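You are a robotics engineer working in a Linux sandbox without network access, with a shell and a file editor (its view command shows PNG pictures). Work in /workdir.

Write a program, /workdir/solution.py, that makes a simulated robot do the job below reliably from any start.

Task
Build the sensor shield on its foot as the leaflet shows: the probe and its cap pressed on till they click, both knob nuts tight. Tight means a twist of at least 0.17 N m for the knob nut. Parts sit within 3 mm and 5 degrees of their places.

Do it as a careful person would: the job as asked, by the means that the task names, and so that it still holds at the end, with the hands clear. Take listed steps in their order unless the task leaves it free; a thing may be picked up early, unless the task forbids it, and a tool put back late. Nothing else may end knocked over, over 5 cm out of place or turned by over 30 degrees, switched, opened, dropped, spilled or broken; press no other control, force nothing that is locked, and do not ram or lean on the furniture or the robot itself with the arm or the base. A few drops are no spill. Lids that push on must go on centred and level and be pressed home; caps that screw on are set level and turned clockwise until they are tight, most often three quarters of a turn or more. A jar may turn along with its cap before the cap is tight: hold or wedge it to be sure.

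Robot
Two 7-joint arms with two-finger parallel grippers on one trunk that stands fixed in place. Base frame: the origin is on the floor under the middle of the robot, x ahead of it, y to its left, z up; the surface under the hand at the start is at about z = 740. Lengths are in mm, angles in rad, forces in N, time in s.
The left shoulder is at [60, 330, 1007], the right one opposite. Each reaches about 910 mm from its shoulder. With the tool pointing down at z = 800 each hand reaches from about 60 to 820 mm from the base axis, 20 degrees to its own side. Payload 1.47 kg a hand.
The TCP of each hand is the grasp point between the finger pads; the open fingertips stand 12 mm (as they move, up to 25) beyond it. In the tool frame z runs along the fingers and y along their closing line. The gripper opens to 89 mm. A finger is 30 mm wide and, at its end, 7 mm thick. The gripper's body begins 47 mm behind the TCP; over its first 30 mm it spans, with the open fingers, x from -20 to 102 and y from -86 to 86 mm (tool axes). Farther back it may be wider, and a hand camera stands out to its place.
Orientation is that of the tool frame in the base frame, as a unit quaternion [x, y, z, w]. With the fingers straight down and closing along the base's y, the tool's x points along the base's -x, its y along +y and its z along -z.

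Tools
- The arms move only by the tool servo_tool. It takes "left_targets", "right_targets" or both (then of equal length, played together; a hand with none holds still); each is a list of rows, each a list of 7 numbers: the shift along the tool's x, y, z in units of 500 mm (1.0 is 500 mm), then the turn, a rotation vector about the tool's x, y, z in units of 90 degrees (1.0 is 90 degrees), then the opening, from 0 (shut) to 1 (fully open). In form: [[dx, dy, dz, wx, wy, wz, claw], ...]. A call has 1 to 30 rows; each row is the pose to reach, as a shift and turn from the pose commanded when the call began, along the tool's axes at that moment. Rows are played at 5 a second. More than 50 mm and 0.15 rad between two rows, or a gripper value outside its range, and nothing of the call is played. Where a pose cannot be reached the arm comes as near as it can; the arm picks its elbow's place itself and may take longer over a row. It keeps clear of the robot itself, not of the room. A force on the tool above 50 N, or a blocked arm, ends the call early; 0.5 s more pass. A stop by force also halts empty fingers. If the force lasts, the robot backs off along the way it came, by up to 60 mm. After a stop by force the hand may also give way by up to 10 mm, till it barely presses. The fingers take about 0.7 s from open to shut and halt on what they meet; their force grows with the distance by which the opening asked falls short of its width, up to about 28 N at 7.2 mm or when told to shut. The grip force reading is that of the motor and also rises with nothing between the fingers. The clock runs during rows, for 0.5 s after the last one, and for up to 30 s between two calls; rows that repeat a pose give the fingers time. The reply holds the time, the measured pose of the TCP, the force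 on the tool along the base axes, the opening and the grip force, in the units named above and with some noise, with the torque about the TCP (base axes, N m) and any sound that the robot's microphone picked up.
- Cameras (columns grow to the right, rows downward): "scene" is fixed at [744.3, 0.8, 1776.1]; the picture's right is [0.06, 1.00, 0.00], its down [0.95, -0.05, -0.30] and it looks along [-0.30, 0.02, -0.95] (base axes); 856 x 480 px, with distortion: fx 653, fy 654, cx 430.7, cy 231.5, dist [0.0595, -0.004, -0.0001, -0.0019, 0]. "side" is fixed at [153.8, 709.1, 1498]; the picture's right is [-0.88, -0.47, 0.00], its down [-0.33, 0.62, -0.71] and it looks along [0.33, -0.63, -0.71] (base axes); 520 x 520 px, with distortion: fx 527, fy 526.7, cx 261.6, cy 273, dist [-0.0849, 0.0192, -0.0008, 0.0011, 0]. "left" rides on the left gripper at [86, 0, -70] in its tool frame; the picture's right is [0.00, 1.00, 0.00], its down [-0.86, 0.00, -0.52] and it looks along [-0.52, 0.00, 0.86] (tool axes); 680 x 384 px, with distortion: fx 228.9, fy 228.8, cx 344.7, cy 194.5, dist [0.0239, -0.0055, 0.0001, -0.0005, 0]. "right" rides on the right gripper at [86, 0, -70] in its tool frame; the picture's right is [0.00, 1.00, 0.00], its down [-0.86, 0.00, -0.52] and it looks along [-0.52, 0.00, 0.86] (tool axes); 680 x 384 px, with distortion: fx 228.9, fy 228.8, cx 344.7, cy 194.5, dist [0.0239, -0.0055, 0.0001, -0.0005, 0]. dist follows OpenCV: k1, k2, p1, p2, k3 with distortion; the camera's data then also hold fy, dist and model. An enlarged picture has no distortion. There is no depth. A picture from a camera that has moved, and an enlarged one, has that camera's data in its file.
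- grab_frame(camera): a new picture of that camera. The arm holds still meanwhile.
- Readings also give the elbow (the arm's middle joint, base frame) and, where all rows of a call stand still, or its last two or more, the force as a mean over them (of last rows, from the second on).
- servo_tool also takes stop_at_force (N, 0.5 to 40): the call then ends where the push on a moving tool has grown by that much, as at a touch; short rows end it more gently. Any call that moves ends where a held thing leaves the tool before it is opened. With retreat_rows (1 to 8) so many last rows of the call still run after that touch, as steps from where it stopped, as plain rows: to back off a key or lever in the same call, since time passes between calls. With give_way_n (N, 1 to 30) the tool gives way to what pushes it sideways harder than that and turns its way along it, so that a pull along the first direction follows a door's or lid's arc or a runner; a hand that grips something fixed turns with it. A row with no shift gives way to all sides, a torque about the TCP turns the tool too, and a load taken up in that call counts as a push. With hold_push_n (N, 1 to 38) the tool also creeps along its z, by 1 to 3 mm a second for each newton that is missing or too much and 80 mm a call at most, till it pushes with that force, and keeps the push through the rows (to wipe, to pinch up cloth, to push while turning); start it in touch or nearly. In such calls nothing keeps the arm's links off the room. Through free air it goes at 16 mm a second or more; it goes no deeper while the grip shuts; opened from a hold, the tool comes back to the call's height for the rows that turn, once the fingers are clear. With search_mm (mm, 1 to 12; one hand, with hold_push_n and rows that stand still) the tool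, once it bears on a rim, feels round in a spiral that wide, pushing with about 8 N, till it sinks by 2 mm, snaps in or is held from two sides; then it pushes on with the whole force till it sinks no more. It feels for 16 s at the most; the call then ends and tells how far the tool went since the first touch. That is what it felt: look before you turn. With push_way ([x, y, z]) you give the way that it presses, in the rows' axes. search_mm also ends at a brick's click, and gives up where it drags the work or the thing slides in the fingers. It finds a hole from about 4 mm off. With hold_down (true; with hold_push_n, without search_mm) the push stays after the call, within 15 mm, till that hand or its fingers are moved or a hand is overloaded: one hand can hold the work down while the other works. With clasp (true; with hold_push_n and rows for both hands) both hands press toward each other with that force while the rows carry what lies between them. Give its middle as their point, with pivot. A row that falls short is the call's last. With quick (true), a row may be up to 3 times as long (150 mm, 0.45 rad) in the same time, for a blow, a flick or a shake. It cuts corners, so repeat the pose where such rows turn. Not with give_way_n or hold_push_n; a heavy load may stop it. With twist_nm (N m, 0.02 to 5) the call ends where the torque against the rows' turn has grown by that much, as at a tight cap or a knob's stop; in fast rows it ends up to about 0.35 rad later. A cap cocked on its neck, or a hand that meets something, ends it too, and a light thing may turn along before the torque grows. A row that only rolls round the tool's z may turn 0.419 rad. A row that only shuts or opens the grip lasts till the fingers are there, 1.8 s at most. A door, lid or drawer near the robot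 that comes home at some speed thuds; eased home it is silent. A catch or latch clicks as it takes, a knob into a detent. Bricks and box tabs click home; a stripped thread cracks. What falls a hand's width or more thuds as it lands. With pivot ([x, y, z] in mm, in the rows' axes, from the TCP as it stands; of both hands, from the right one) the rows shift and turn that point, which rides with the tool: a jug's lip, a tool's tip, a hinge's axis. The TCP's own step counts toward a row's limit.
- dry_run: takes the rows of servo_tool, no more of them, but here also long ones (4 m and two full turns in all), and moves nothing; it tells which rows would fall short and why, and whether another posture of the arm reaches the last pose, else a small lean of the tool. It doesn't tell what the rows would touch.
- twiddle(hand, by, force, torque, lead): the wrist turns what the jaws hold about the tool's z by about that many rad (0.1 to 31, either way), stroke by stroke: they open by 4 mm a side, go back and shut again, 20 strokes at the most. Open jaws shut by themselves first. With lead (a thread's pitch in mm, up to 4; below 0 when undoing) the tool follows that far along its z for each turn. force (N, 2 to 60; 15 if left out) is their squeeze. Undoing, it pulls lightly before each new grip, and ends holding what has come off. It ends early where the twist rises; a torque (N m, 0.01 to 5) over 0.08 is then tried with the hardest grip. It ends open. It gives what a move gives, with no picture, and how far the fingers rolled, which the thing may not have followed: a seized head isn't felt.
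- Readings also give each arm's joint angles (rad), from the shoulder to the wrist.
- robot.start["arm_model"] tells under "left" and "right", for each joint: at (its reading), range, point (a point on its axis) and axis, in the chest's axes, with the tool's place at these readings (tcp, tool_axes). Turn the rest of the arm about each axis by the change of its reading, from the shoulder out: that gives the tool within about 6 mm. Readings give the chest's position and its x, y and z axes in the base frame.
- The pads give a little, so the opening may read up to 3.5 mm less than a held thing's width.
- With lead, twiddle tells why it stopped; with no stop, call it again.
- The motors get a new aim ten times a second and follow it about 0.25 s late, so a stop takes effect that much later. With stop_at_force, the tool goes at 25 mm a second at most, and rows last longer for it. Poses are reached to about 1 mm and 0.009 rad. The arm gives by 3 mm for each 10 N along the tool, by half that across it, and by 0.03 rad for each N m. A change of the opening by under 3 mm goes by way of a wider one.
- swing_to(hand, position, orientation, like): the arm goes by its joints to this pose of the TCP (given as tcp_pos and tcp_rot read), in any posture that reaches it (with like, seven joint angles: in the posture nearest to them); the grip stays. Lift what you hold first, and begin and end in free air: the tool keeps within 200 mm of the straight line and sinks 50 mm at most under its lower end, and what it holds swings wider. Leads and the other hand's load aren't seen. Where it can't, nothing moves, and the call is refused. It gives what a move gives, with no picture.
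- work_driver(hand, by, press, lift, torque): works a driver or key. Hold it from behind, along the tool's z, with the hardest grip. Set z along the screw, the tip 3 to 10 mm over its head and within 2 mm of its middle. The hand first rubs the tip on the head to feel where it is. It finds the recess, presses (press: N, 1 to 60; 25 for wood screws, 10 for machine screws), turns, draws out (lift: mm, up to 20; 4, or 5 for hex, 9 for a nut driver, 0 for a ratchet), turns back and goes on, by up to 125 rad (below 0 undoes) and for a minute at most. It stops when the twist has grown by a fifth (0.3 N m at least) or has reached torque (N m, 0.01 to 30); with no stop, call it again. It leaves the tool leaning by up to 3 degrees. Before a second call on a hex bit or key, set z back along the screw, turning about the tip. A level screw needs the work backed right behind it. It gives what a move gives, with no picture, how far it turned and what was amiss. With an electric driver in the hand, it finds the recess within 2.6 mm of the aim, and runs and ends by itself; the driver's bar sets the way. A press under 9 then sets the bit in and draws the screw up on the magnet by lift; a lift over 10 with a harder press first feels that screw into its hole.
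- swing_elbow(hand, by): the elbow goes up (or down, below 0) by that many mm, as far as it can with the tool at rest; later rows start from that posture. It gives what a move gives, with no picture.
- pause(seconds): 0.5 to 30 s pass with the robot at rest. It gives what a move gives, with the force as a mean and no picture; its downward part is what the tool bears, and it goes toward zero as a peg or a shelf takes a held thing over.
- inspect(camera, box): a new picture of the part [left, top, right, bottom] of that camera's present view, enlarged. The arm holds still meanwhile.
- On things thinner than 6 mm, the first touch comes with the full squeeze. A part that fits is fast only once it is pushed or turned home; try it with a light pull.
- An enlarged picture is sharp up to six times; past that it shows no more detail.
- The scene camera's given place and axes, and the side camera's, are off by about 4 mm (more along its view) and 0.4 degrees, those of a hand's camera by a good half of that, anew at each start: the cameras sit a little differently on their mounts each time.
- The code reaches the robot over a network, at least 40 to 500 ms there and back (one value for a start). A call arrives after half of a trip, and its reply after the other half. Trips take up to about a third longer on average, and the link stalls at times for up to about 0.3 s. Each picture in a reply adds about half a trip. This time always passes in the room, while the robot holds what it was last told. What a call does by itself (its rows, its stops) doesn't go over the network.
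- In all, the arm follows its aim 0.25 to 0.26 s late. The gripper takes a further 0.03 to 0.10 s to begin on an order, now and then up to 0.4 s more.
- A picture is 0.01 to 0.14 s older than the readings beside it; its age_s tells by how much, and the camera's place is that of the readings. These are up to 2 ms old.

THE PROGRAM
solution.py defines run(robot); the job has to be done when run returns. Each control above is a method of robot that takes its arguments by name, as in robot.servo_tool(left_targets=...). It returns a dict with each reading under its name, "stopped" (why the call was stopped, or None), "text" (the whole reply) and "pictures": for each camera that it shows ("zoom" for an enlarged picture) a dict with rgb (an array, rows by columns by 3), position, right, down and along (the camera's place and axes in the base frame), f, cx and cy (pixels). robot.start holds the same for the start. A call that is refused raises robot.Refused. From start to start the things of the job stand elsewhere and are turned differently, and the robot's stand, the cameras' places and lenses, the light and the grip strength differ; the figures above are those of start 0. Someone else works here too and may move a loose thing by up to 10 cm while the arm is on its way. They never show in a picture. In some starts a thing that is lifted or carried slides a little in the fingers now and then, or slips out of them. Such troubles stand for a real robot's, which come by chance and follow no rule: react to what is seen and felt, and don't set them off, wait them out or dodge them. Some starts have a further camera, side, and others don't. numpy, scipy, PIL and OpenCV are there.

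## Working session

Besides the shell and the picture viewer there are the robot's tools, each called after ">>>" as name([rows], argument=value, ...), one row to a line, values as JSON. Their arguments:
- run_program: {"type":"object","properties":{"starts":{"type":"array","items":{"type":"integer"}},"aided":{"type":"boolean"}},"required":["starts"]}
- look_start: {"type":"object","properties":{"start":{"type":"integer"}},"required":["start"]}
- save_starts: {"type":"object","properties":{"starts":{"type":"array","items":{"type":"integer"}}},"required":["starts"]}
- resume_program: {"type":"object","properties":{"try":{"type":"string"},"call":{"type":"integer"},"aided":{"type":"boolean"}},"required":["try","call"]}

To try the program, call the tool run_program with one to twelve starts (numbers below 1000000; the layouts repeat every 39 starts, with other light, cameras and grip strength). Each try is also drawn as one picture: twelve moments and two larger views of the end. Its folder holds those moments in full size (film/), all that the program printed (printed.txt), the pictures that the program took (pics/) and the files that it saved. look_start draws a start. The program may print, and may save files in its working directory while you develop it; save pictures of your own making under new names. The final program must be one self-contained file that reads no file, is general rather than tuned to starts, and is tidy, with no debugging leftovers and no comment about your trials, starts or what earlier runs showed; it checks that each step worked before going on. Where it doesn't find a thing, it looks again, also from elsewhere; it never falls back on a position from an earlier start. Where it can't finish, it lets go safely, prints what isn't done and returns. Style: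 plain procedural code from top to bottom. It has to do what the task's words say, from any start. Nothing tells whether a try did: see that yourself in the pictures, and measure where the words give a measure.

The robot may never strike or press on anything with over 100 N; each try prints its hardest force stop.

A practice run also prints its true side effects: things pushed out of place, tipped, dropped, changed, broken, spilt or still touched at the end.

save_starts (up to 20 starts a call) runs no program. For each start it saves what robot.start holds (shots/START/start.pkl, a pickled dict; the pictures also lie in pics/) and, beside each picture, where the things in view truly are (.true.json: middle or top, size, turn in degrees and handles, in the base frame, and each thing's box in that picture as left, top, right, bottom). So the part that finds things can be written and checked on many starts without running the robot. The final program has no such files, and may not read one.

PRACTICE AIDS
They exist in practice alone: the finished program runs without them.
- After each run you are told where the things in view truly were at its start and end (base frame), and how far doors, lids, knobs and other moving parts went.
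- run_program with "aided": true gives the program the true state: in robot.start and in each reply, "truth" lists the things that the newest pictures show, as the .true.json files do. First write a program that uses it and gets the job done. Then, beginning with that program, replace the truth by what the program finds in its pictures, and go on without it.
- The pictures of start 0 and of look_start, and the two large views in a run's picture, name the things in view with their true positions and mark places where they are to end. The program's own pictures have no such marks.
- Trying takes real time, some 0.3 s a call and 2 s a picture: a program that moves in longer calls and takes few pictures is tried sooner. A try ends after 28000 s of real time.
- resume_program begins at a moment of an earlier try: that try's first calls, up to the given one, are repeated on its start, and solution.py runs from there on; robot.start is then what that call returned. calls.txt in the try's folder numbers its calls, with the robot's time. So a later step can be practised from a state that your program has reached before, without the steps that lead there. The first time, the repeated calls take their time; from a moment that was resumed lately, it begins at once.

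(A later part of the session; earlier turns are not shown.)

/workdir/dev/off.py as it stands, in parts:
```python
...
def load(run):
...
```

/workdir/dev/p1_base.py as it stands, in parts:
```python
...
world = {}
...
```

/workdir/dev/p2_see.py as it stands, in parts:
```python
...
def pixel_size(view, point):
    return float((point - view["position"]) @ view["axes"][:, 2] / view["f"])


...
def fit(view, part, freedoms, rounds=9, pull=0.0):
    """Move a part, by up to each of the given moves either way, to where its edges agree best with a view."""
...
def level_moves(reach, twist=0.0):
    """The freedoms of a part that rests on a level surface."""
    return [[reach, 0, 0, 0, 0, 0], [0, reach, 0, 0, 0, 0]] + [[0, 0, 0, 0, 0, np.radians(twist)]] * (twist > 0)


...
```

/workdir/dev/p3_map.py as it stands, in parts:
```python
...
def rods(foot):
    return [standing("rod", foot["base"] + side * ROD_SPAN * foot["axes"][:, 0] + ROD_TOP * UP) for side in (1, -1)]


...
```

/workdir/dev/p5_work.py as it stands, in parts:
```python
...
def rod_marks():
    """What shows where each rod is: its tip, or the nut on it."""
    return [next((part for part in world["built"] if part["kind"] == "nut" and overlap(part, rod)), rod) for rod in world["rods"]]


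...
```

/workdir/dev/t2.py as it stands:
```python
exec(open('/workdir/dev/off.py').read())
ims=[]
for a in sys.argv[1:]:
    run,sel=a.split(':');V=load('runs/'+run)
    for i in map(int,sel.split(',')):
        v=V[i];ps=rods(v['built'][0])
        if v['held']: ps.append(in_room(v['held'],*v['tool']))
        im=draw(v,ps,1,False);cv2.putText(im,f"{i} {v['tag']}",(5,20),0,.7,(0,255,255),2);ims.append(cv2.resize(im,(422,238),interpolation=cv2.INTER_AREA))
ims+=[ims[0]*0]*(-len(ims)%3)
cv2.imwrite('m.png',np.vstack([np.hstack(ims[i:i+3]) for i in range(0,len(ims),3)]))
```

```bash
cd /workdir; cut -c1-260 runs/015_start21/o.txt
```

```text
look_closely t806 c434 v0 nut [ 651.7 -298.2  749. ] 0.49 -> nut [ 651.  -297.6  749. ] 0.46 n5
line_up t806 c434 v0 right nut [ 651.  -297.6  749. ] 0.46 way [180   0   0  10] -> screw yaw 180 tilt 0 cost 1.9
settle t812 c436 v0  [-0.   0.5  0.1] [ 2. -4.  0.] n1
settle t813 c437 v0  [ 0.3  0.3 -0.2] [ 2. -4.  0.] n0
seen_in_hand t814 c439 v1  d [-0.6  0.1 -0. ] rot [0. 0. 0.] score 0.37 offset [-1.14 -0.8   0.71]
pick_up t816 c440 v1 w 21.0 held [-0.8  0.1 31.5]
follow_rods t823 c444 v2 FAILED
shift_foot t824 c446 v3  [-0.4   0.47] 0.15 -> [478.9  -30.22] 90.2
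seen_in_hand t826 c448 v4  d [ 0.  -0.1  0.1] rot [-0. -0.  0.] score 0.37 offset [-1.35 -0.72  0.72]
settle t833 c454 v4  [-0.2  0.  -0.2] [-4.  2. -1.] n5
   > lower<peck<screw_on [834.1, 455] [479.    7.4 896.7] F [0.7, -0.5, 0.8] T [-0.01, -0.02, -0.04] w 21.0 row 1: FORCE {}
peck t834 c455 v4 off [-0.4  0.7  6.1] F [0.7, -0.5, 0.8] w 21.0
   > screw_on<put<do_step [895.4, 456] [478.7   7.9 893.2] F [-0.3, -1.2, 0.7] T [-0.02, -0.02, -0.01] w 32.2  {'fingers rolled': 17.802, 'strokes': 7}
   > screw_on<put<do_step [964.9, 458] [479.1   8.1 890.2] F [0.1, 0.2, 0.3] T [0.05, -0.01, -0.04] w 32.2  {'fingers rolled': 18.85, 'strokes': 7}
   > screw_on<put<do_step [985.8, 460] [479.3   8.2 890.3] F [0.0, -0.7, -0.4] T [0.01, 0.01, -0.01] w 32.2 the twist at the wrist rose to the torque asked for {'fingers rolled': 0.541, 'strokes': 2}
   > tighten<screw_on<put [993.6, 463] [480.3   9.1 888.7] F [-1.3, -0.3, -0.4] T [0.0, -0.02, -0.07] w 21.3 row 20: the torque grew by the amount asked {}
   > tighten<screw_on<put [995.3, 464] [480.3   9.1 888.7] F [0.2, 0.4, -0.6] T [-0.04, -0.03, -0.04] w 21.3  {}
tighten t995 c464 v7 True T [-0.04, -0.03, -0.04] F [0.2, 0.4, -0.6] [480.34   9.12 888.69]
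screw_on t995 c464 v7 off [ 1.5  1.9 -1.9] F [0.2, 0.4, -0.6] w 21.3
sits_right t998 c467 v8 True
do_step t998 c467 v8 checkpoint 0 built 19 real 1585

look_closely t1003 c470 v9 nut [ 308.5 -199.5  760. ] 0.53 -> nut [ 308.1 -198.6  760. ] 0.47 n4
line_up t1003 c470 v9 right nut [ 308.1 -198.6  760. ] 0.47 way [105   0   0  10] -> screw yaw 60 tilt 0 cost 2.0
settle t1009 c472 v9  [0.4 0.1 0.1] [-1. -4.  5.] n1
settle t1011 c473 v9  [-0.4  0.1 -0.3] [ 0. -3.  5.] n0
seen_in_hand t1012 c475 v10  d [-0.5  0.1 -0. ] rot [ 0.  0. -0.] score 0.38 offset [-0.87 -0.39  0.7 ]
pick_up t1014 c476 v10 w 22.6 held [-0.3  0.1 31.7]
follow_rods t1017 c479 v11 FAILED
shift_foot t1019 c481 v12  [0.45 1.58] -0.23 -> [479.35 -28.64] 90.0
seen_in_hand t1021 c483 v13  d [ 0.  -0.2  0.1] rot [ 0.  0. -0.] score 0.38 offset [-0.36 -0.15  0.83]
settle t1027 c489 v13  [-0.5 -0.9 -0.2] [ 5.  7. -1.] n5
peck t1028 c490 v13 off [0.5 0.8 6. ] F [2.8, 2.7, 2.3] w 22.6
   > screw_on<put<do_step [1096.5, 491] [479.  -65.7 894.6] F [0.2, 0.1, -0.4] T [0.02, -0.03, 0.01] w 35.0  {'fingers rolled': 18.85, 'strokes': 7}
   > screw_on<put<do_step [1166.1, 493] [479.2 -65.2 892.4] F [0.1, 0.3, -0.2] T [0.01, 0.0, -0.01] w 35.0  {'fingers rolled': 18.85, 'strokes': 7}
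   > screw_on<put<do_step [1190.0, 495] [479.1 -65.7 892.6] F [-0.4, -0.2, 0.0] T [-0.01, 0.0, -0.01] w 34.5 the twist at the wrist rose to the torque asked for {'fingers rolled': 0.785, 'strokes': 2}
   > tighten<screw_on<put [1198.2, 498] [479.4 -66.1 892.6] F [-0.2, -0.2, 0.0] T [0.04, 0.02, -0.07] w 21.7 row 17: the torque grew by the amount asked {}
   > tighten<screw_on<put [1199.9, 499] [479.4 -66.  892.6] F [-0.1, 1.4, -0.1] T [0.0, -0.01, 0.0] w 21.1  {}
tighten t1200 c499 v16 True T [0.0, -0.01, 0.0] F [-0.1, 1.4, -0.1] [479.45 -66.01 892.61]
screw_on t1200 c499 v16 off [-0.1 -0.9  1.9] F [-0.1, 1.4, -0.1] w 21.1
sits_right t1202 c502 v17 True
do_step t1202 c502 v17 checkpoint 1 built 20 real 2196

real 2201 sim [1208.1, 505]
```

View /workdir/runs/015_start21/film.png

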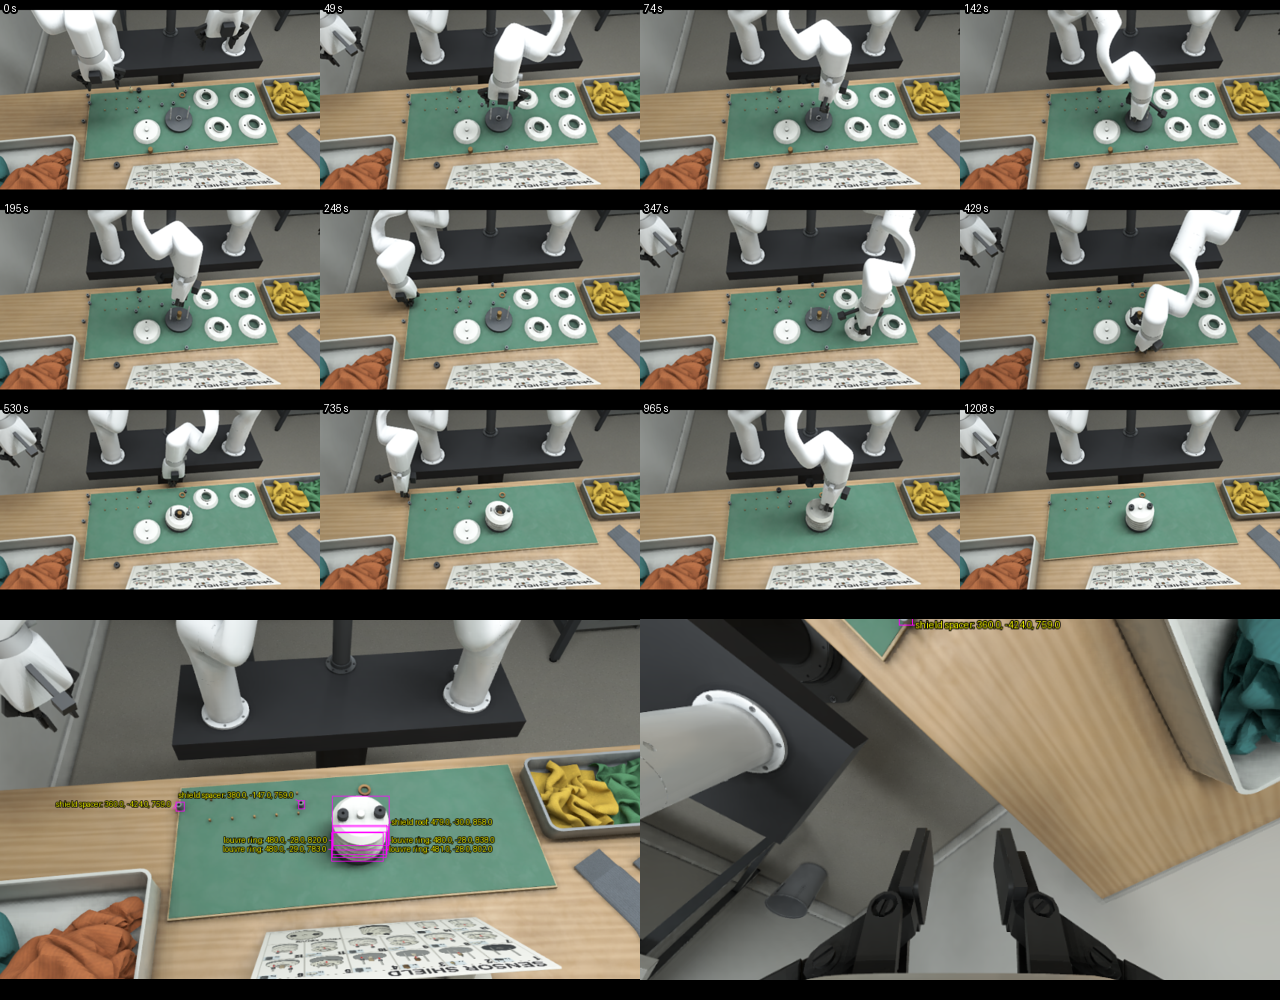

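```bash
cd /workdir; python dev/t2.py 015_start21:2,3,4,11,12,17; python - <<'EOF'
exec(open('/workdir/dev/off.py').read())
V=load('runs/015_start21')
for i in (2,3,11,12):
    v=V[i];world['built']=v['built'];world['rods']=rods(v['built'][0])
    print(i,[((a['base']-m['base'])[:2].round(1),round(a['score'],2)) for m in rod_marks() for a in [fit(v,m,level_moves(5),pull=.1)]],round(pixel_size(v,world['rods'][0]['base']),2))
EOF
```

```text
2 [(array([-0.4,  0.9]), 0.54), (array([3.1, 2.5]), 0.19)] 0.16
3 [(array([-0.5,  0.6]), 0.47), (array([-0.3,  0.3]), 0.34)] 0.17
11 [(array([0.6, 2.1]), 0.55), (array([ 0.1, -2.4]), 0.28)] 0.24
12 [(array([0.6, 1.9]), 0.6), (array([0.3, 1.3]), 0.54)] 0.27
```

View /workdir/m.png

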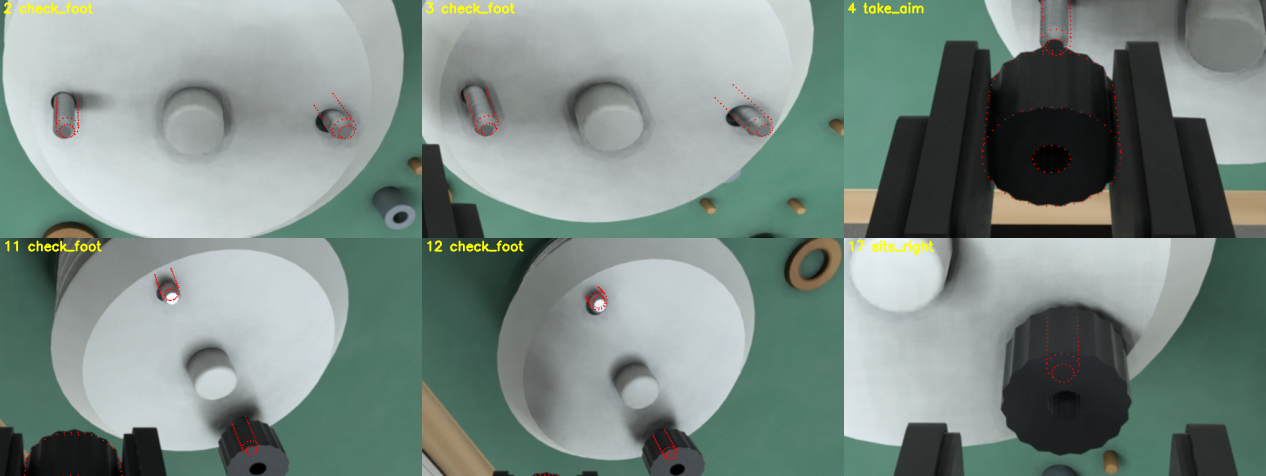

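```bash
cd /workdir; wc -l dev/*.py; cat dev/p1_base.py
```

```text
    26 dev/col.py
    85 dev/dbg.py
     7 dev/ed.py
    31 dev/geo.py
    54 dev/lib0.py
    28 dev/lib1.py
    22 dev/m1.py
    21 dev/m2.py
    65 dev/m3.py
    14 dev/mont.py
    29 dev/off.py
   240 dev/p1_base.py
   358 dev/p2_see.py
   280 dev/p3_map.py
   250 dev/p4_plan.py
   425 dev/p5_work.py
     1 dev/res.py
    12 dev/t1.py
    10 dev/t2.py
    20 dev/t3.py
    13 dev/t4.py
    22 dev/t5.py
    13 dev/t6.py
    10 dev/t7.py
    21 dev/t_find.py
     9 dev/t_ik.py
    21 dev/t_plan.py
     8 dev/vm.py
    59 dev/x1.py
    35 dev/x2.py
     5 dev/x3.py
    28 dev/xh.py
  2222 total
import functools
import itertools

import cv2
import numpy as np
from scipy import ndimage
from scipy.optimize import least_squares
from scipy.spatial.transform import Rotation

HANDS = ("left", "right")
UP = np.array([0.0, 0.0, 1.0])
TOOL_DOWN = np.diag([-1.0, 1.0, -1.0])
CAMERA_PLACE = np.array([86.0, 0.0, -70.0])
CAMERA_AXES = np.array([[0.0, -0.8558, -0.5173], [1.0, 0.0, 0.0], [0.0, -0.5173, 0.8558]])
FULL_OPENING = 89.0
TABLE_Z = 740.0
MAT_Z = 751.0

world = {}


class Trouble(Exception):
    """A step did not go as it should."""


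# ---------------------------------------------------------------- geometry

def unit(v):
    return v / np.linalg.norm(v, axis=-1, keepdims=True)


def heading(degrees):
    return np.array([np.cos(np.radians(degrees)), np.sin(np.radians(degrees)), 0.0])


def bearing(v):
    return float(np.degrees(np.arctan2(v[1], v[0])))


def turn(rotation_vector):
    return Rotation.from_rotvec(rotation_vector).as_matrix()


def turn_between(a, b):
    """Rotation vector, in the base frame, that takes the axes a to the axes b."""
    return Rotation.from_matrix(b @ a.T).as_rotvec()


def attitude(yaw, tilt=0.0):
    """Tool axes: fingers down, camera facing along yaw; a positive tilt raises the camera's side."""
    return Rotation.from_euler("ZY", [yaw, tilt], degrees=True).as_matrix() @ TOOL_DOWN


# ---------------------------------------------------------------- kinematics

def forward(hand, joints):
    """Tool place, tool axes and Jacobian at the given joint angles."""
    model = world["arm_model"][hand]
    axes, shift = np.eye(3), np.array(world["chest position"])
    points, spins = [], []
    steps = turn(np.array(model["axis"]) * (joints - model["at"])[:, None])
    for point, axis, step in zip(np.array(model["point"]), model["axis"], steps):
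        points.append(axes @ point + shift)
        spins.append(axes @ axis)
        shift = shift + axes @ (point - step @ point)
        axes = axes @ step
    place = axes @ model["tcp"] + shift
    jacobian = np.vstack([np.cross(spins, place - np.array(points)).T, 300 * np.array(spins).T])
    return place, axes @ np.array(model["tool_axes"]).T, jacobian


def shoulder(hand):
    return np.array(world["arm_model"][hand]["point"][0]) + world["chest position"]


def posture(hand, place, axes):
    """Elbow-up joint angles for a tool pose, clear of the joints' limits, or None."""
    side = 1.0 if hand == "right" else -1.0
    flange = place - 247 * axes[:, 2] - shoulder(hand)
    if np.linalg.norm(flange) > 722:
        return None
    azimuth = bearing(flange)
    roll = (bearing(np.cross(axes[:, 1], UP)) - azimuth) % 360
    lean = np.arctan2(axes[:, 2] @ heading(azimuth), -axes[2, 2])
    joints = np.array([side * np.radians(azimuth), 0.2, 0.0, 1.8, 0.0, 1.3 - lean, side * np.radians(180 - roll)])
    for step in range(60):
        now, now_axes, jacobian = forward(hand, joints)
        miss = np.r_[place - now, 300 * turn_between(now_axes, axes)]
        if np.linalg.norm(miss) < 0.3 and step > 8:
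            low, high = np.array(world["arm_model"][hand]["range"]).T
            return joints if min((joints - low).min(), (high - joints).min()) > 0.12 and joints[3] > 0.5 else None
        inverse = jacobian.T @ np.linalg.inv(jacobian @ jacobian.T + 100 * np.eye(6))
        pull = -0.3 * joints * [0, 0, 1, 0, 0.3, 0, 0] * (step < 12)
        change = inverse @ (miss - jacobian @ pull) + pull
        joints = joints + change / max(1.0, np.abs(change).max() / 0.3)
    return None


# ---------------------------------------------------------------- motion

def call(control, **arguments):
    """Run one control of the robot and keep its readings."""
    try:
        reply = getattr(world["robot"], control)(**arguments)
    except world["robot"].Refused as refusal:
        raise Trouble(f"{control} was refused: {refusal}") from refusal
    world.update((name, value) for name, value in reply.items() if name.startswith(HANDS + ("chest",)))
    return reply


def reading(hand):
    return np.array(world[hand + "_tcp_pos"]), Rotation.from_quat(world[hand + "_tcp_rot"]).as_matrix()


def tool(hand):
    """The tool's pose: the reading, corrected by what the last picture told of the hand's camera."""
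    place, axes = reading(hand)
    return place + world[hand]["offset"], axes


def opening(hand):
    return world[hand + "_width"]


def fingertip(width):
    """How far the fingertips stand beyond the TCP."""
    return float(np.interp(width, [0, 14, 31, 50, 67, 89], [24.4, 25.1, 25.1, 23.0, 19.8, 12.5]))


def slide(hand, place=None, axes=None, width=None, step=45.0, rest=0, **options):
    """Move the tool in a straight line, with the fingers at a width in mm."""
    arm = world[hand]
    if width is not None:
        arm["claw"] = float(np.clip(width / FULL_OPENING, 0, 1))
    start, start_axes = arm["aim"]
    goal = start if place is None else place - arm["offset"]
    goal_axes = start_axes if axes is None else axes
    shift, twist = start_axes.T @ (goal - start), start_axes.T @ turn_between(start_axes, goal_axes)
    count = int(np.clip(np.ceil(max(np.linalg.norm(shift) / step, np.linalg.norm(twist) / 0.14)), 1, 30 - rest))
    shares = np.minimum(np.arange(1, count + rest + 1) / count, 1.0)
    rows = [np.r_[shift * share / 500, twist * share / (np.pi / 2), arm["claw"]].tolist() for share in shares]
    reply = call("servo_tool", **{hand + "_targets": rows}, **options)
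    arm["aim"] = reading(hand) if reply["stopped"] or "hold_push_n" in options else (goal, goal_axes)
    return reply


def nudge(hand, shift, spin=np.zeros(3), **options):
    """Move the tool by a shift and a turn from where it was last sent."""
    place, axes = world[hand]["aim"]
    return slide(hand, place + world[hand]["offset"] + shift, turn(spin) @ axes, **options)


def settle(hand, place, axes, within):
    """Take up what the arm falls short of a pose."""
    for _ in range(5):
        now, now_axes = tool(hand)
        spin = turn_between(now_axes, axes)
        miss = place - now + np.cross(spin, 25 * axes[:, 2])
        if np.linalg.norm(miss * [1, 1, 0.6]) < within and np.linalg.norm(spin) < 0.012:
            return
        if nudge(hand, 0.7 * (place - now), 0.6 * spin, stop_at_force=6)["stopped"]:
            return


def swing(hand, place, axes):
    """Go by the joints, through free air, to a pose in the elbow-up posture."""
    arm = world[hand]
    joints = posture(hand, place, axes)
    if joints is None:
        raise Trouble(f"the {hand} hand cannot reach {place.round()}")
    goal = place - arm["offset"]
    reply = call("swing_to", hand=hand, position=goal.tolist(),
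                 orientation=Rotation.from_matrix(axes).as_quat().tolist(), like=joints.tolist())
    arm["aim"] = reading(hand) if reply["stopped"] else (goal, axes)
    return reply


def begin(robot):
    world.clear()
    world.update(robot.start, robot=robot, failed=set())
    for hand in HANDS:
        world[hand] = {"aim": reading(hand), "offset": np.zeros(3), "claw": 1.0, "mount": np.zeros(6),
                       "bias": np.zeros(3), "held": None, "goal": None, "parked": False}


# ---------------------------------------------------------------- cameras

def project(view, points):
    """Pixels of base-frame points in a view."""
    local = (points - view["position"]) @ view["axes"]
    plane = local[..., :2] / np.maximum(local[..., 2:], 1.0)
    if "dist" in view:
        square = np.minimum((plane ** 2).sum(-1, keepdims=True), 3.5)
        plane = plane * (1 + view["dist"][0] * square + view["dist"][1] * square ** 2)
    return plane * view["f"] + [view["cx"], view["cy"]]


def sight(view, pixels):
    """Directions of the rays through pixels of an enlarged view."""
    plane = (np.asarray(pixels) - [view["cx"], view["cy"]]) / view["f"]
    return unit(np.concatenate([plane, np.ones_like(plane[..., :1])], -1) @ view["axes"].T)


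def at_height(view, pixels, z):
    rays = sight(view, pixels)
    return view["position"] + rays * (z - view["position"][2]) / rays[..., 2:]


def mounted(hand, picture, mount=None, bias=None):
    """A picture as a view, with the camera's pose corrected for its mount and for the arm's bias."""
    mount, bias = (world[hand]["mount"], world[hand]["bias"]) if mount is None else (mount, bias)
    axes = np.column_stack([picture["right"], picture["down"], picture["along"]])
    tool_axes = axes @ CAMERA_AXES.T
    return dict(picture, position=picture["position"] + axes @ mount[:3] - bias, axes=axes @ turn(mount[3:] / 1000),
                tool=(picture["position"] - tool_axes @ CAMERA_PLACE - bias, tool_axes), picture=picture, hand=hand)


def enlarge(hand, box):
    """An enlarged view from a hand's camera; the camera's place also tells the tool's pose."""
    picture = call("inspect", camera=hand, box=[float(edge) for edge in box])["pictures"]["zoom"]
    view = mounted(hand, dict(picture, opening=opening(hand)))
    world[hand]["offset"] = view["tool"][0] - reading(hand)[0]
    return view


def view_from(hand, place, axes):
    """What a hand's camera would cover with the tool in a pose."""
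    return dict(world["pictures"][hand], position=place + axes @ CAMERA_PLACE, axes=axes @ CAMERA_AXES,
                tool=(place, axes), picture={"opening": opening(hand)})


def look_at(hand, points, margin):
    """An enlarged view that holds the given points with a margin in mm round them."""
    view = view_from(hand, *tool(hand))
    points = np.atleast_2d(points)
    pixels = project(view, (points[:, None] + margin * np.vstack([np.eye(3), -np.eye(3)])).reshape(-1, 3))
    size = np.array(view["rgb"].shape[1::-1], float)
    half = size * np.clip((np.ptp(pixels, axis=0) / size).max(), 1 / 6, 1.0) / 2
    centre = np.clip((pixels.min(0) + pixels.max(0)) / 2, half, size - half)
    return enlarge(hand, np.r_[centre - half, centre + half])
```

```bash
cd /workdir; cat dev/p5_work.py
```

```text
# ---------------------------------------------------------------- keeping track of the loose parts

KIT = {"probe": 1, "cap": 1, "spacer": 10, "ring": 4, "roof": 1, "nut": 2}


def in_plain_view(view, part, heights):
    """Whether neither the picture's edge, nor the fingers, nor a taller thing hides some of a part."""
    points = outline(part, view["position"])[0]
    line = np.linspace(middle(part), view["position"], 80)
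    line = line[np.linalg.norm((line - middle(part))[:, :2], axis=1) > radius(part["kind"]) + length(part["kind"]) / 2 + 4]
    return bool(in_sight(view, points).mean() > 0.95 and past_fingers(view, points).mean() > 0.75
                and (line[:, 2] > heights[cells(line)]).all())


def update_parts(view):
    """Bring the list of loose parts up to date with what a view shows."""
    heights = height_map()[0]
    plain, hidden, glimpsed = [], [], []
    for part in loose_parts(view):
        (plain if in_plain_view(view, part, heights) else glimpsed).append(part)
    for part in world["parts"]:
        if in_plain_view(view, part, heights):
            plain.append(refitted(view, part))
        else:
            hidden.append(part)
    plain = sorted((part for part in plain if part["rating"] > 0.15), key=lambda part: -part["rating"])
    world["parts"] = distinct(plain + hidden + [part for part in glimpsed if part["rating"] > 0.3])


def forget(part):
    world["parts"] = [other for other in world["parts"] if not overlap(other, part)]


def missing(kind):
    return sum(part["kind"] == kind and part["rating"] > 0.2 for part in world["parts"] + world["built"][1:]) < KIT[kind]


def search_for(kind, hand, point):
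    """Look round a point for a part that is not where it was, then over the whole table."""
    update_parts(overview(hand, point))
    if missing(kind):
        take_stock(survey())


def look_closely(move):
    """Look at a move's part from close by; gives the part as it shows there, or None."""
    hand, part = move["hand"], move["part"]
    make_way_for(hand)
    travel(hand, move["lookout"], move["axes"])
    view = look_at(hand, middle(part), radius(part["kind"]) + 35)
    readings = [refitted(view, part)] + [other for other in find_parts(view) if overlap(other, part)]
    if part["kind"] not in LARGE:
        readings.append(small_part(view, project(view, grip_middle(part)), part["kind"]))
    seen = max(readings, key=lambda reading: reading["rating"])
    update_parts(view)
    forget(part)
    if seen["rating"] > 0.16:
        forget(seen)
        world["parts"].append(seen)
    return seen if seen["rating"] > 0.16 and seen["kind"] == part["kind"] else None


def line_up(goals):
    """Choose the next move, and look at its part until the picture bears the choice out."""
    kind, move, surveys = goals[0]["kind"], None, 0
    for _ in range(12):
        move = move or next_move([part for part in world["parts"] if part["kind"] == kind], goals)
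        if move is None:
            if surveys == 2:
                break
            surveys += 1
            take_stock(survey())
            continue
        last, part = move, look_closely(move)
        move = part and best_move(part, last["goals"], last["total"] + 3)
        if part is None and missing(last["part"]["kind"]):
            search_for(last["part"]["kind"], last["hand"], middle(last["part"]))
        if move and move["hand"] == last["hand"] and np.linalg.norm(turn_between(move["axes"], last["axes"])) < 0.6:
            return move
    raise Trouble(f"no {kind} is found that a hand can take")


# ---------------------------------------------------------------- keeping track of the foot

def rod_marks():
    """What shows where each rod is: its tip, or the nut on it."""
    return [next((part for part in world["built"] if part["kind"] == "nut" and overlap(part, rod)), rod) for rod in world["rods"]]


def carried(part, old, new, angle):
    """A part after a level move that takes one point to another and turns by an angle about it."""
    spin = turn(np.radians(angle) * UP)
    return dict(part, base=old + (new - old) * [1, 1, 0] + spin @ (part["base"] - old), axes=spin @ part["axes"])


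def shift_foot(old, new, angle):
    """Note that the foot has moved, with all that is on it or on its way there."""
    for name in ("built", "rods"):
        world[name] = [carried(part, old, new, angle) for part in world[name]]
    for arm in (world[hand] for hand in HANDS):
        if arm["goal"] and arm["goal"]["how"] != "rest":
            arm["goal"] = carried(arm["goal"], old, new, angle)


def follow_rods(view, reach):
    """Note where the foot stands, if a view shows both its rods near where they were."""
    seen = [fit(view, mark, level_moves(reach), pull=0.1) for mark in rod_marks()]
    old, new = (np.array([mark["base"] for mark in marks]) for marks in (rod_marks(), seen))
    if min(mark["score"] for mark in seen) < 0.18 or abs(np.linalg.norm((new[0] - new[1])[:2]) - 2 * ROD_SPAN) > 1.0:
        return False
    shift_foot(old.mean(0), new.mean(0), (bearing(new[0] - new[1]) - bearing(old[0] - old[1]) + 180) % 360 - 180)
    return True


def find_tower(hand):
    """Find the foot anew from well above, by the uppermost large part on it and by the rods."""
    steps = np.mgrid[-120:121:3, -120:121:3].reshape(2, -1).T
    moves = np.column_stack([steps, np.zeros((len(steps), 4))])
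    for shift in (0, -110, 110):
        top = [part for part in world["built"] if part["kind"] in LARGE][-1]
        view = overview(hand, top["base"] + [0, shift, 0])
        values, shares, _ = evidence(view, top, moves, 5)
        places = distinct([moved(top, move) for move in moves[np.argsort(-(values @ shares))[:200]]])[:3]
        guesses = [(fit(view, place, level_moves(3))["base"], angle) for place in places for angle in range(-90, 90, 4)]
        base, angle = max(guesses, key=lambda guess: sum(
            fit(view, carried(mark, top["base"], *guess), level_moves(2), 2)["score"] for mark in rod_marks()))
        shift_foot(top["base"], base, angle)
        if follow_rods(view, 3):
            return
        shift_foot(base, top["base"], -angle)
    raise Trouble("the rods are not in sight")


def shows_rods(hand, place, axes):
    """Whether the camera would see both rods well, past the fingers and what they hold."""
    view, held = view_from(hand, place, axes), world[hand]["held"]
    points = np.vstack([middle(mark) + (radius(mark["kind"]) + 6) * np.vstack([np.eye(3), -np.eye(3)]) for mark in rod_marks()])
    if held and silhouette(view, in_room(held, place, axes))[tuple(np.clip(project(view, points), 0, [679, 383]).astype(int).T[::-1])].any():
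        return False
    return bool(in_sight(view, points).all() and past_fingers(view, points).all() and unit(view["position"] - points)[:, 2].min() > 0.6)


def check_foot(hand, place, axes):
    """See where the foot now stands, from near a pose over it."""
    heights, points = height_map()[1], riding_points(hand)
    spots = [place + distance * heading(angle) + rise * UP
             for distance in (0, 35, 70, 105, 135) for rise in (0, 40) for angle in range(0, 360 if distance else 1, 45)]
    spots = (spot for spot in spots if shows_rods(hand, spot, axes) and headroom(heights, points, spot, axes) > 15
             and posture(hand, spot, axes) is not None)
    for spot in itertools.islice(spots, 2):
        travel(hand, spot, axes)
        if follow_rods(look_at(hand, [middle(mark) for mark in rod_marks()], 18), 5):
            return
    find_tower(hand)


# ---------------------------------------------------------------- taking a part

def glide(hand, place, axes, width=None):
    """A short straight move, raised where something is in the way, with the fingers going to a width."""
    heights, points = height_map()[1], np.vstack([riding_points(hand), hand_points(round(width or opening(hand)))])
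    start, start_axes = tool(hand)
    spin = turn_between(start_axes, axes)
    if np.linalg.norm(spin) > 0.7 or np.linalg.norm((place - start)[:2]) > 170:
        travel(hand, place, axes)
    else:
        way = [(start + share * (place - start), turn(share * spin) @ start_axes) for share in np.linspace(0, 1, 20)]
        rise = 5 - min(headroom(heights, points, *pose) for pose in way)
        if rise > 0:
            slide(hand, start + rise * UP, start_axes)
            slide(hand, place + rise * UP, axes)
    if slide(hand, place, axes, width, rest=2)["stopped"]:
        raise Trouble(f"the {hand} hand was stopped on its way")


def squared_up(held):
    """A part as the flat pads leave it: midway between them, with its axis along them or across."""
    axis = held["axes"][:, 2]
    wanted = unit(axis * ([0, 1, 0] if by_the_ends(held) else [1, 0, 1]))
    held = moved(held, np.r_[0, 0, 0, np.cross(axis, wanted)])
    return dict(held, base=held["base"] - middle(held) * [0, 1, 0])


def holds(hand):
    held = world[hand]["held"]
    return held is not None and -3.5 < opening(hand) - grip_width(held) < 1.5


def seen_in_hand(view, held, spread):
    """How a view shows the held part; spread says how far it may have shifted along each of the base's axes."""
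    part, side = in_room(held, *view["tool"]), view["tool"][1][:, 1]
    across = np.cross(side, unit(middle(part) - view["position"]))
    shifts = [np.r_[2.5 * max(spread) * across, 0, 0, 0], np.r_[0.8 * side, 0, 0, 0]]
    seen = fit(view, part, shifts, pull=0.2)
    tipped = fit(view, seen, shifts + [np.r_[0, 0, 0, 0.35 * side]], pull=0.2)
    if tipped["score"] > 1.15 * seen["score"] + 0.03:
        seen = tipped
    if seen["kind"] in LARGE:
        seen = fit(view, seen, [np.r_[0, 0, 0, 0.07 * seen["axes"][:, 2]]], pull=0.01)
    ray, shift = unit(middle(seen) - view["position"]) / spread, (middle(seen) - middle(part)) / spread
    return in_tool(moved(seen, np.r_[-(shift @ ray) / (ray @ ray) * ray * spread, 0, 0, 0]), *view["tool"])


def pick_up(move):
    hand, part, place, axes = move["hand"], move["part"], move["place"], move["axes"]
    points = np.vstack([hand_points(round(opening(hand))), hand_points(round(move["width"]))])
    over = place + UP * max(0.0, 7 - headroom(height_map()[1], points, place, axes))
    glide(hand, over, axes, move["width"])
    settle(hand, over, axes, 0.7)
    if not nudge(hand, place - over, stop_at_force=5)["stopped"]:
        settle(hand, place, axes, 1.0)
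    if tool(hand)[0][2] > place[2] + 2.5:
        world["failed"].add(way_key(part, *move["way"][:2]))
        raise Trouble(f"the fingers met something on their way to the {part['kind']}")
    slide(hand, width=0)
    view = look_at(hand, outline(part, tool(hand)[0] + axes @ CAMERA_PLACE)[0], 6)
    forget(part)
    world[hand]["held"] = seen_in_hand(view, squared_up(in_tool(part, *tool(hand))), np.array([1.2, 1.2, 0.2]))
    if holds(hand):
        nudge(hand, 20 * UP)
    if not holds(hand):
        raise Trouble(f"the {part['kind']} is not between the fingers")


# ---------------------------------------------------------------- putting a part

def held_part(hand):
    return in_room(world[hand]["held"], *tool(hand))


def height_over(hand):
    """How far the held part is above its goal."""
    return float(middle(held_part(hand))[2] - middle(world[hand]["goal"])[2])


def over_goal(hand, height):
    place, axes = tool_pose(world[hand]["held"], world[hand]["goal"])
    return place + height * UP, axes


def lower(hand, height, force):
    return nudge(hand, (height - height_over(hand)) * UP, stop_at_force=force)


def check_grip(hand):
    if not holds(hand):
        raise Trouble(f"the {world[hand]['held']['kind']} has left the fingers")


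def take_aim(hand, offset=np.zeros(3)):
    """See how the part sits in the fingers, and bring it to just over where its goal begins to guide it."""
    arm = world[hand]
    check_grip(hand)
    view = look_at(hand, outline(held_part(hand), view_from(hand, *tool(hand))["position"])[0], 8)
    arm["held"] = seen_in_hand(view, arm["held"], np.array([0.4, 0.4, 3.0]))
    place, axes = over_goal(hand, arm["goal"]["entry"] + 3)
    if posture(hand, place, axes) is None or not way_to_put(arm["held"], dict(arm["goal"], **{"may fall": arm["goal"]["may fall"] + 2}), height_map()):
        raise Trouble(f"the {arm['held']['kind']} has shifted too far in the fingers")
    slide(hand, place + offset, axes, stop_at_force=5)
    settle(hand, place + offset, axes, 0.35)


def peck(hand, height, depth, force):
    """Lower the held part over a rod, towards a height; where it bears on the tip, lift it and try a little to one side."""
    arm = world[hand]
    side = tool(hand)[1][:, 1]
    for ahead, aside in ((0, 0), (0, 0), (1.3, 0), (-1.3, 0), (0, 1.3), (0, -1.3), (2.6, 0), (-2.6, 0)):
        take_aim(hand, ahead * np.cross(side, UP) + aside * side)
        lower(hand, height, force)
        check_grip(hand)
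        excess = height_over(hand) - arm["goal"]["entry"]
        if excess < -depth:
            return
        ray = middle(held_part(hand)) - view_from(hand, *tool(hand))["position"]
        arm["held"] = in_tool(moved(held_part(hand), np.r_[-ray / ray[2] * (excess - np.clip(excess, -3, 0.5)), 0, 0, 0]), *tool(hand))
        nudge(hand, 22 * UP)
        check_foot(hand, *tool(hand))
        glide(hand, *over_goal(hand, arm["goal"]["entry"] + 12))
    raise Trouble(f"the {arm['held']['kind']} does not go over the rod")


def press_on(hand):
    """Press the held part on till it clicks."""
    for _ in range(3):
        take_aim(hand)
        reply = slide(hand, rest=4, hold_push_n=20, search_mm=3, push_way=(-tool(hand)[1][2]).tolist())
        check_grip(hand)
        if str(reply.get("heard")).endswith("snap") and height_over(hand) < 4:
            return
        if height_over(hand) < 1.5 and slide(hand, rest=8, hold_push_n=25, push_way=(-tool(hand)[1][2]).tolist()).get("heard") == "snap":
            return
        lower(hand, ROD_TOP + MAT_Z + 20 - world[hand]["goal"]["base"][2], 25)
        check_foot(hand, *tool(hand))
        glide(hand, *over_goal(hand, world[hand]["goal"]["entry"] + 12))
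    raise Trouble(f"the {world[hand]['held']['kind']} does not click home")


def thread_on(hand):
    """Lower the held part over the rods as far as the hand has room."""
    arm = world[hand]

    def lowest():
        way = way_to_put(arm["held"], dict(arm["goal"], **{"may fall": np.inf}), height_map())
        return way["put place"][2] - over_goal(hand, 0)[0][2] if way else arm["goal"]["may fall"]

    peck(hand, max(lowest(), arm["goal"]["entry"] - 11), 7, 10)
    for _ in range(3):
        if height_over(hand) > lowest() + 1.5:
            lower(hand, lowest(), 8)
    if height_over(hand) > arm["goal"]["may fall"] + 4:
        raise Trouble(f"the {arm['held']['kind']} sticks on the rod")


def tighten(hand):
    """Turn the nut till the twist rises, while pushing on it so that the foot stays put."""
    slide(hand, width=0)
    place, axes = world[hand]["aim"]
    rows = [[0, 0, 0, 0, 0, max(0, row - 7) * 0.04, 0] for row in range(30)]
    reply = call("servo_tool", **{hand + "_targets": rows}, hold_push_n=12, twist_nm=0.26)
    world[hand]["aim"] = reading(hand)
    call("pause", seconds=1.0)
    return "twist" in (reply["stopped"] or "") or "torque" in (reply["stopped"] or "")


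def screw_on(hand):
    """Set the held nut on its rod and turn it down till it is tight."""
    peck(hand, world[hand]["goal"]["entry"] - 7, 1.8, 7)
    for _ in range(6):
        reply = call("twiddle", hand=hand, by=22.0, force=15.0, torque=0.07, lead=1.0)
        world[hand]["aim"] = reading(hand)
        look_at(hand, world["built"][0]["base"] + 110 * UP, 50)
        if reply["stopped"] and tighten(hand):
            return
    raise Trouble("the nut does not come tight")


def set_down(hand):
    take_aim(hand)
    lower(hand, -1.5, 3)


def let_go(hand):
    """Open the fingers a little and go straight up, clear of everything."""
    arm = world[hand]
    width = (grip_width(arm["held"]) if arm["held"] else opening(hand)) + RELEASE
    slide(hand, width=max(width, opening(hand)), rest=1)
    arm["held"] = arm["goal"] = None
    nudge(hand, UP * max(20.0, 25 - headroom(height_map()[1], hand_points(round(width)), *tool(hand))), step=30)


def sits_right(hand, goal):
    """Whether a picture shows a part in its place."""
    view = look_at(hand, middle(goal), radius(goal["kind"]) + 20)
    return fit(view, goal, level_moves(2) + [[0, 0, 2.5, 0, 0, 0]])["score"] > 0.0


def put(hand, goal):
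    arm = world[hand]
    arm["goal"] = goal
    if goal["how"] == "rest":
        travel(hand, *over_goal(hand, 15))
    else:
        check_foot(hand, *over_goal(hand, max(goal["entry"], MAT_Z + ROD_TOP - goal["base"][2]) + 20))
        glide(hand, *over_goal(hand, goal["entry"] + 12))
    {"press": press_on, "thread": thread_on, "screw": screw_on, "rest": set_down}[goal["how"]](hand)
    goal = arm["goal"]
    world["parts" if goal["how"] == "rest" else "built"].append(goal)
    let_go(hand)
    if goal["how"] != "rest" and not sits_right(hand, goal):
        world["built"].pop()
        raise Trouble(f"the {goal['kind']} is not in its place")


def free_hand(hand):
    """Set down what a hand still holds, and lift it clear."""
    if holds(hand):
        part = held_part(hand)
        nudge(hand, UP * max(0.0, MAT_Z + ROD_TOP + 15 - bottom(part)), step=20)
        maps = height_map()
        ways = [way_to_put(world[hand]["held"], goal, maps) for spot in free_spots(part)
                for stand in (True, False) for goal in rests(part["kind"], spot, stand, 30)]
        for way in sorted(filter(None, ways), key=lambda way: way["put cost"]):
            if posture(hand, way["put place"], way["put axes"]) is not None:
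                return put(hand, way["goal"])
    if not world[hand]["parked"]:
        let_go(hand)


def do_step(index):
    """Bring one part to its place, by way of a free spot if need be."""
    for _ in range(10):
        name, goals = steps(world["built"][0])[index]
        move = line_up(goals)
        try:
            pick_up(move)
            put(move["hand"], move["goal"])
            if move["goal"]["how"] != "rest":
                return
        except Trouble as trouble:
            print(f"Trying {name} again: {trouble}.")
            where = tool(move["hand"])[0]
            free_hand(move["hand"])
            search_for(move["part"]["kind"], move["hand"], where)
    raise Trouble(f"{name} does not get to its place")


def run(robot):
    begin(robot)
    undone = [name for name, _ in steps(standing("foot", np.zeros(3)))]
    try:
        get_bearings()
        for index in range(len(undone)):
            do_step(index)
            undone.pop(0)
    except Trouble as trouble:
        print(f"Stopped: {trouble}.")
    try:
        for hand in HANDS:
            free_hand(hand)
            park(hand)
    except Trouble as trouble:
        print(f"While clearing the hands: {trouble}.")
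    print("Not done: " + ", ".join(undone) + "." if undone else "The sensor shield is built.")
```

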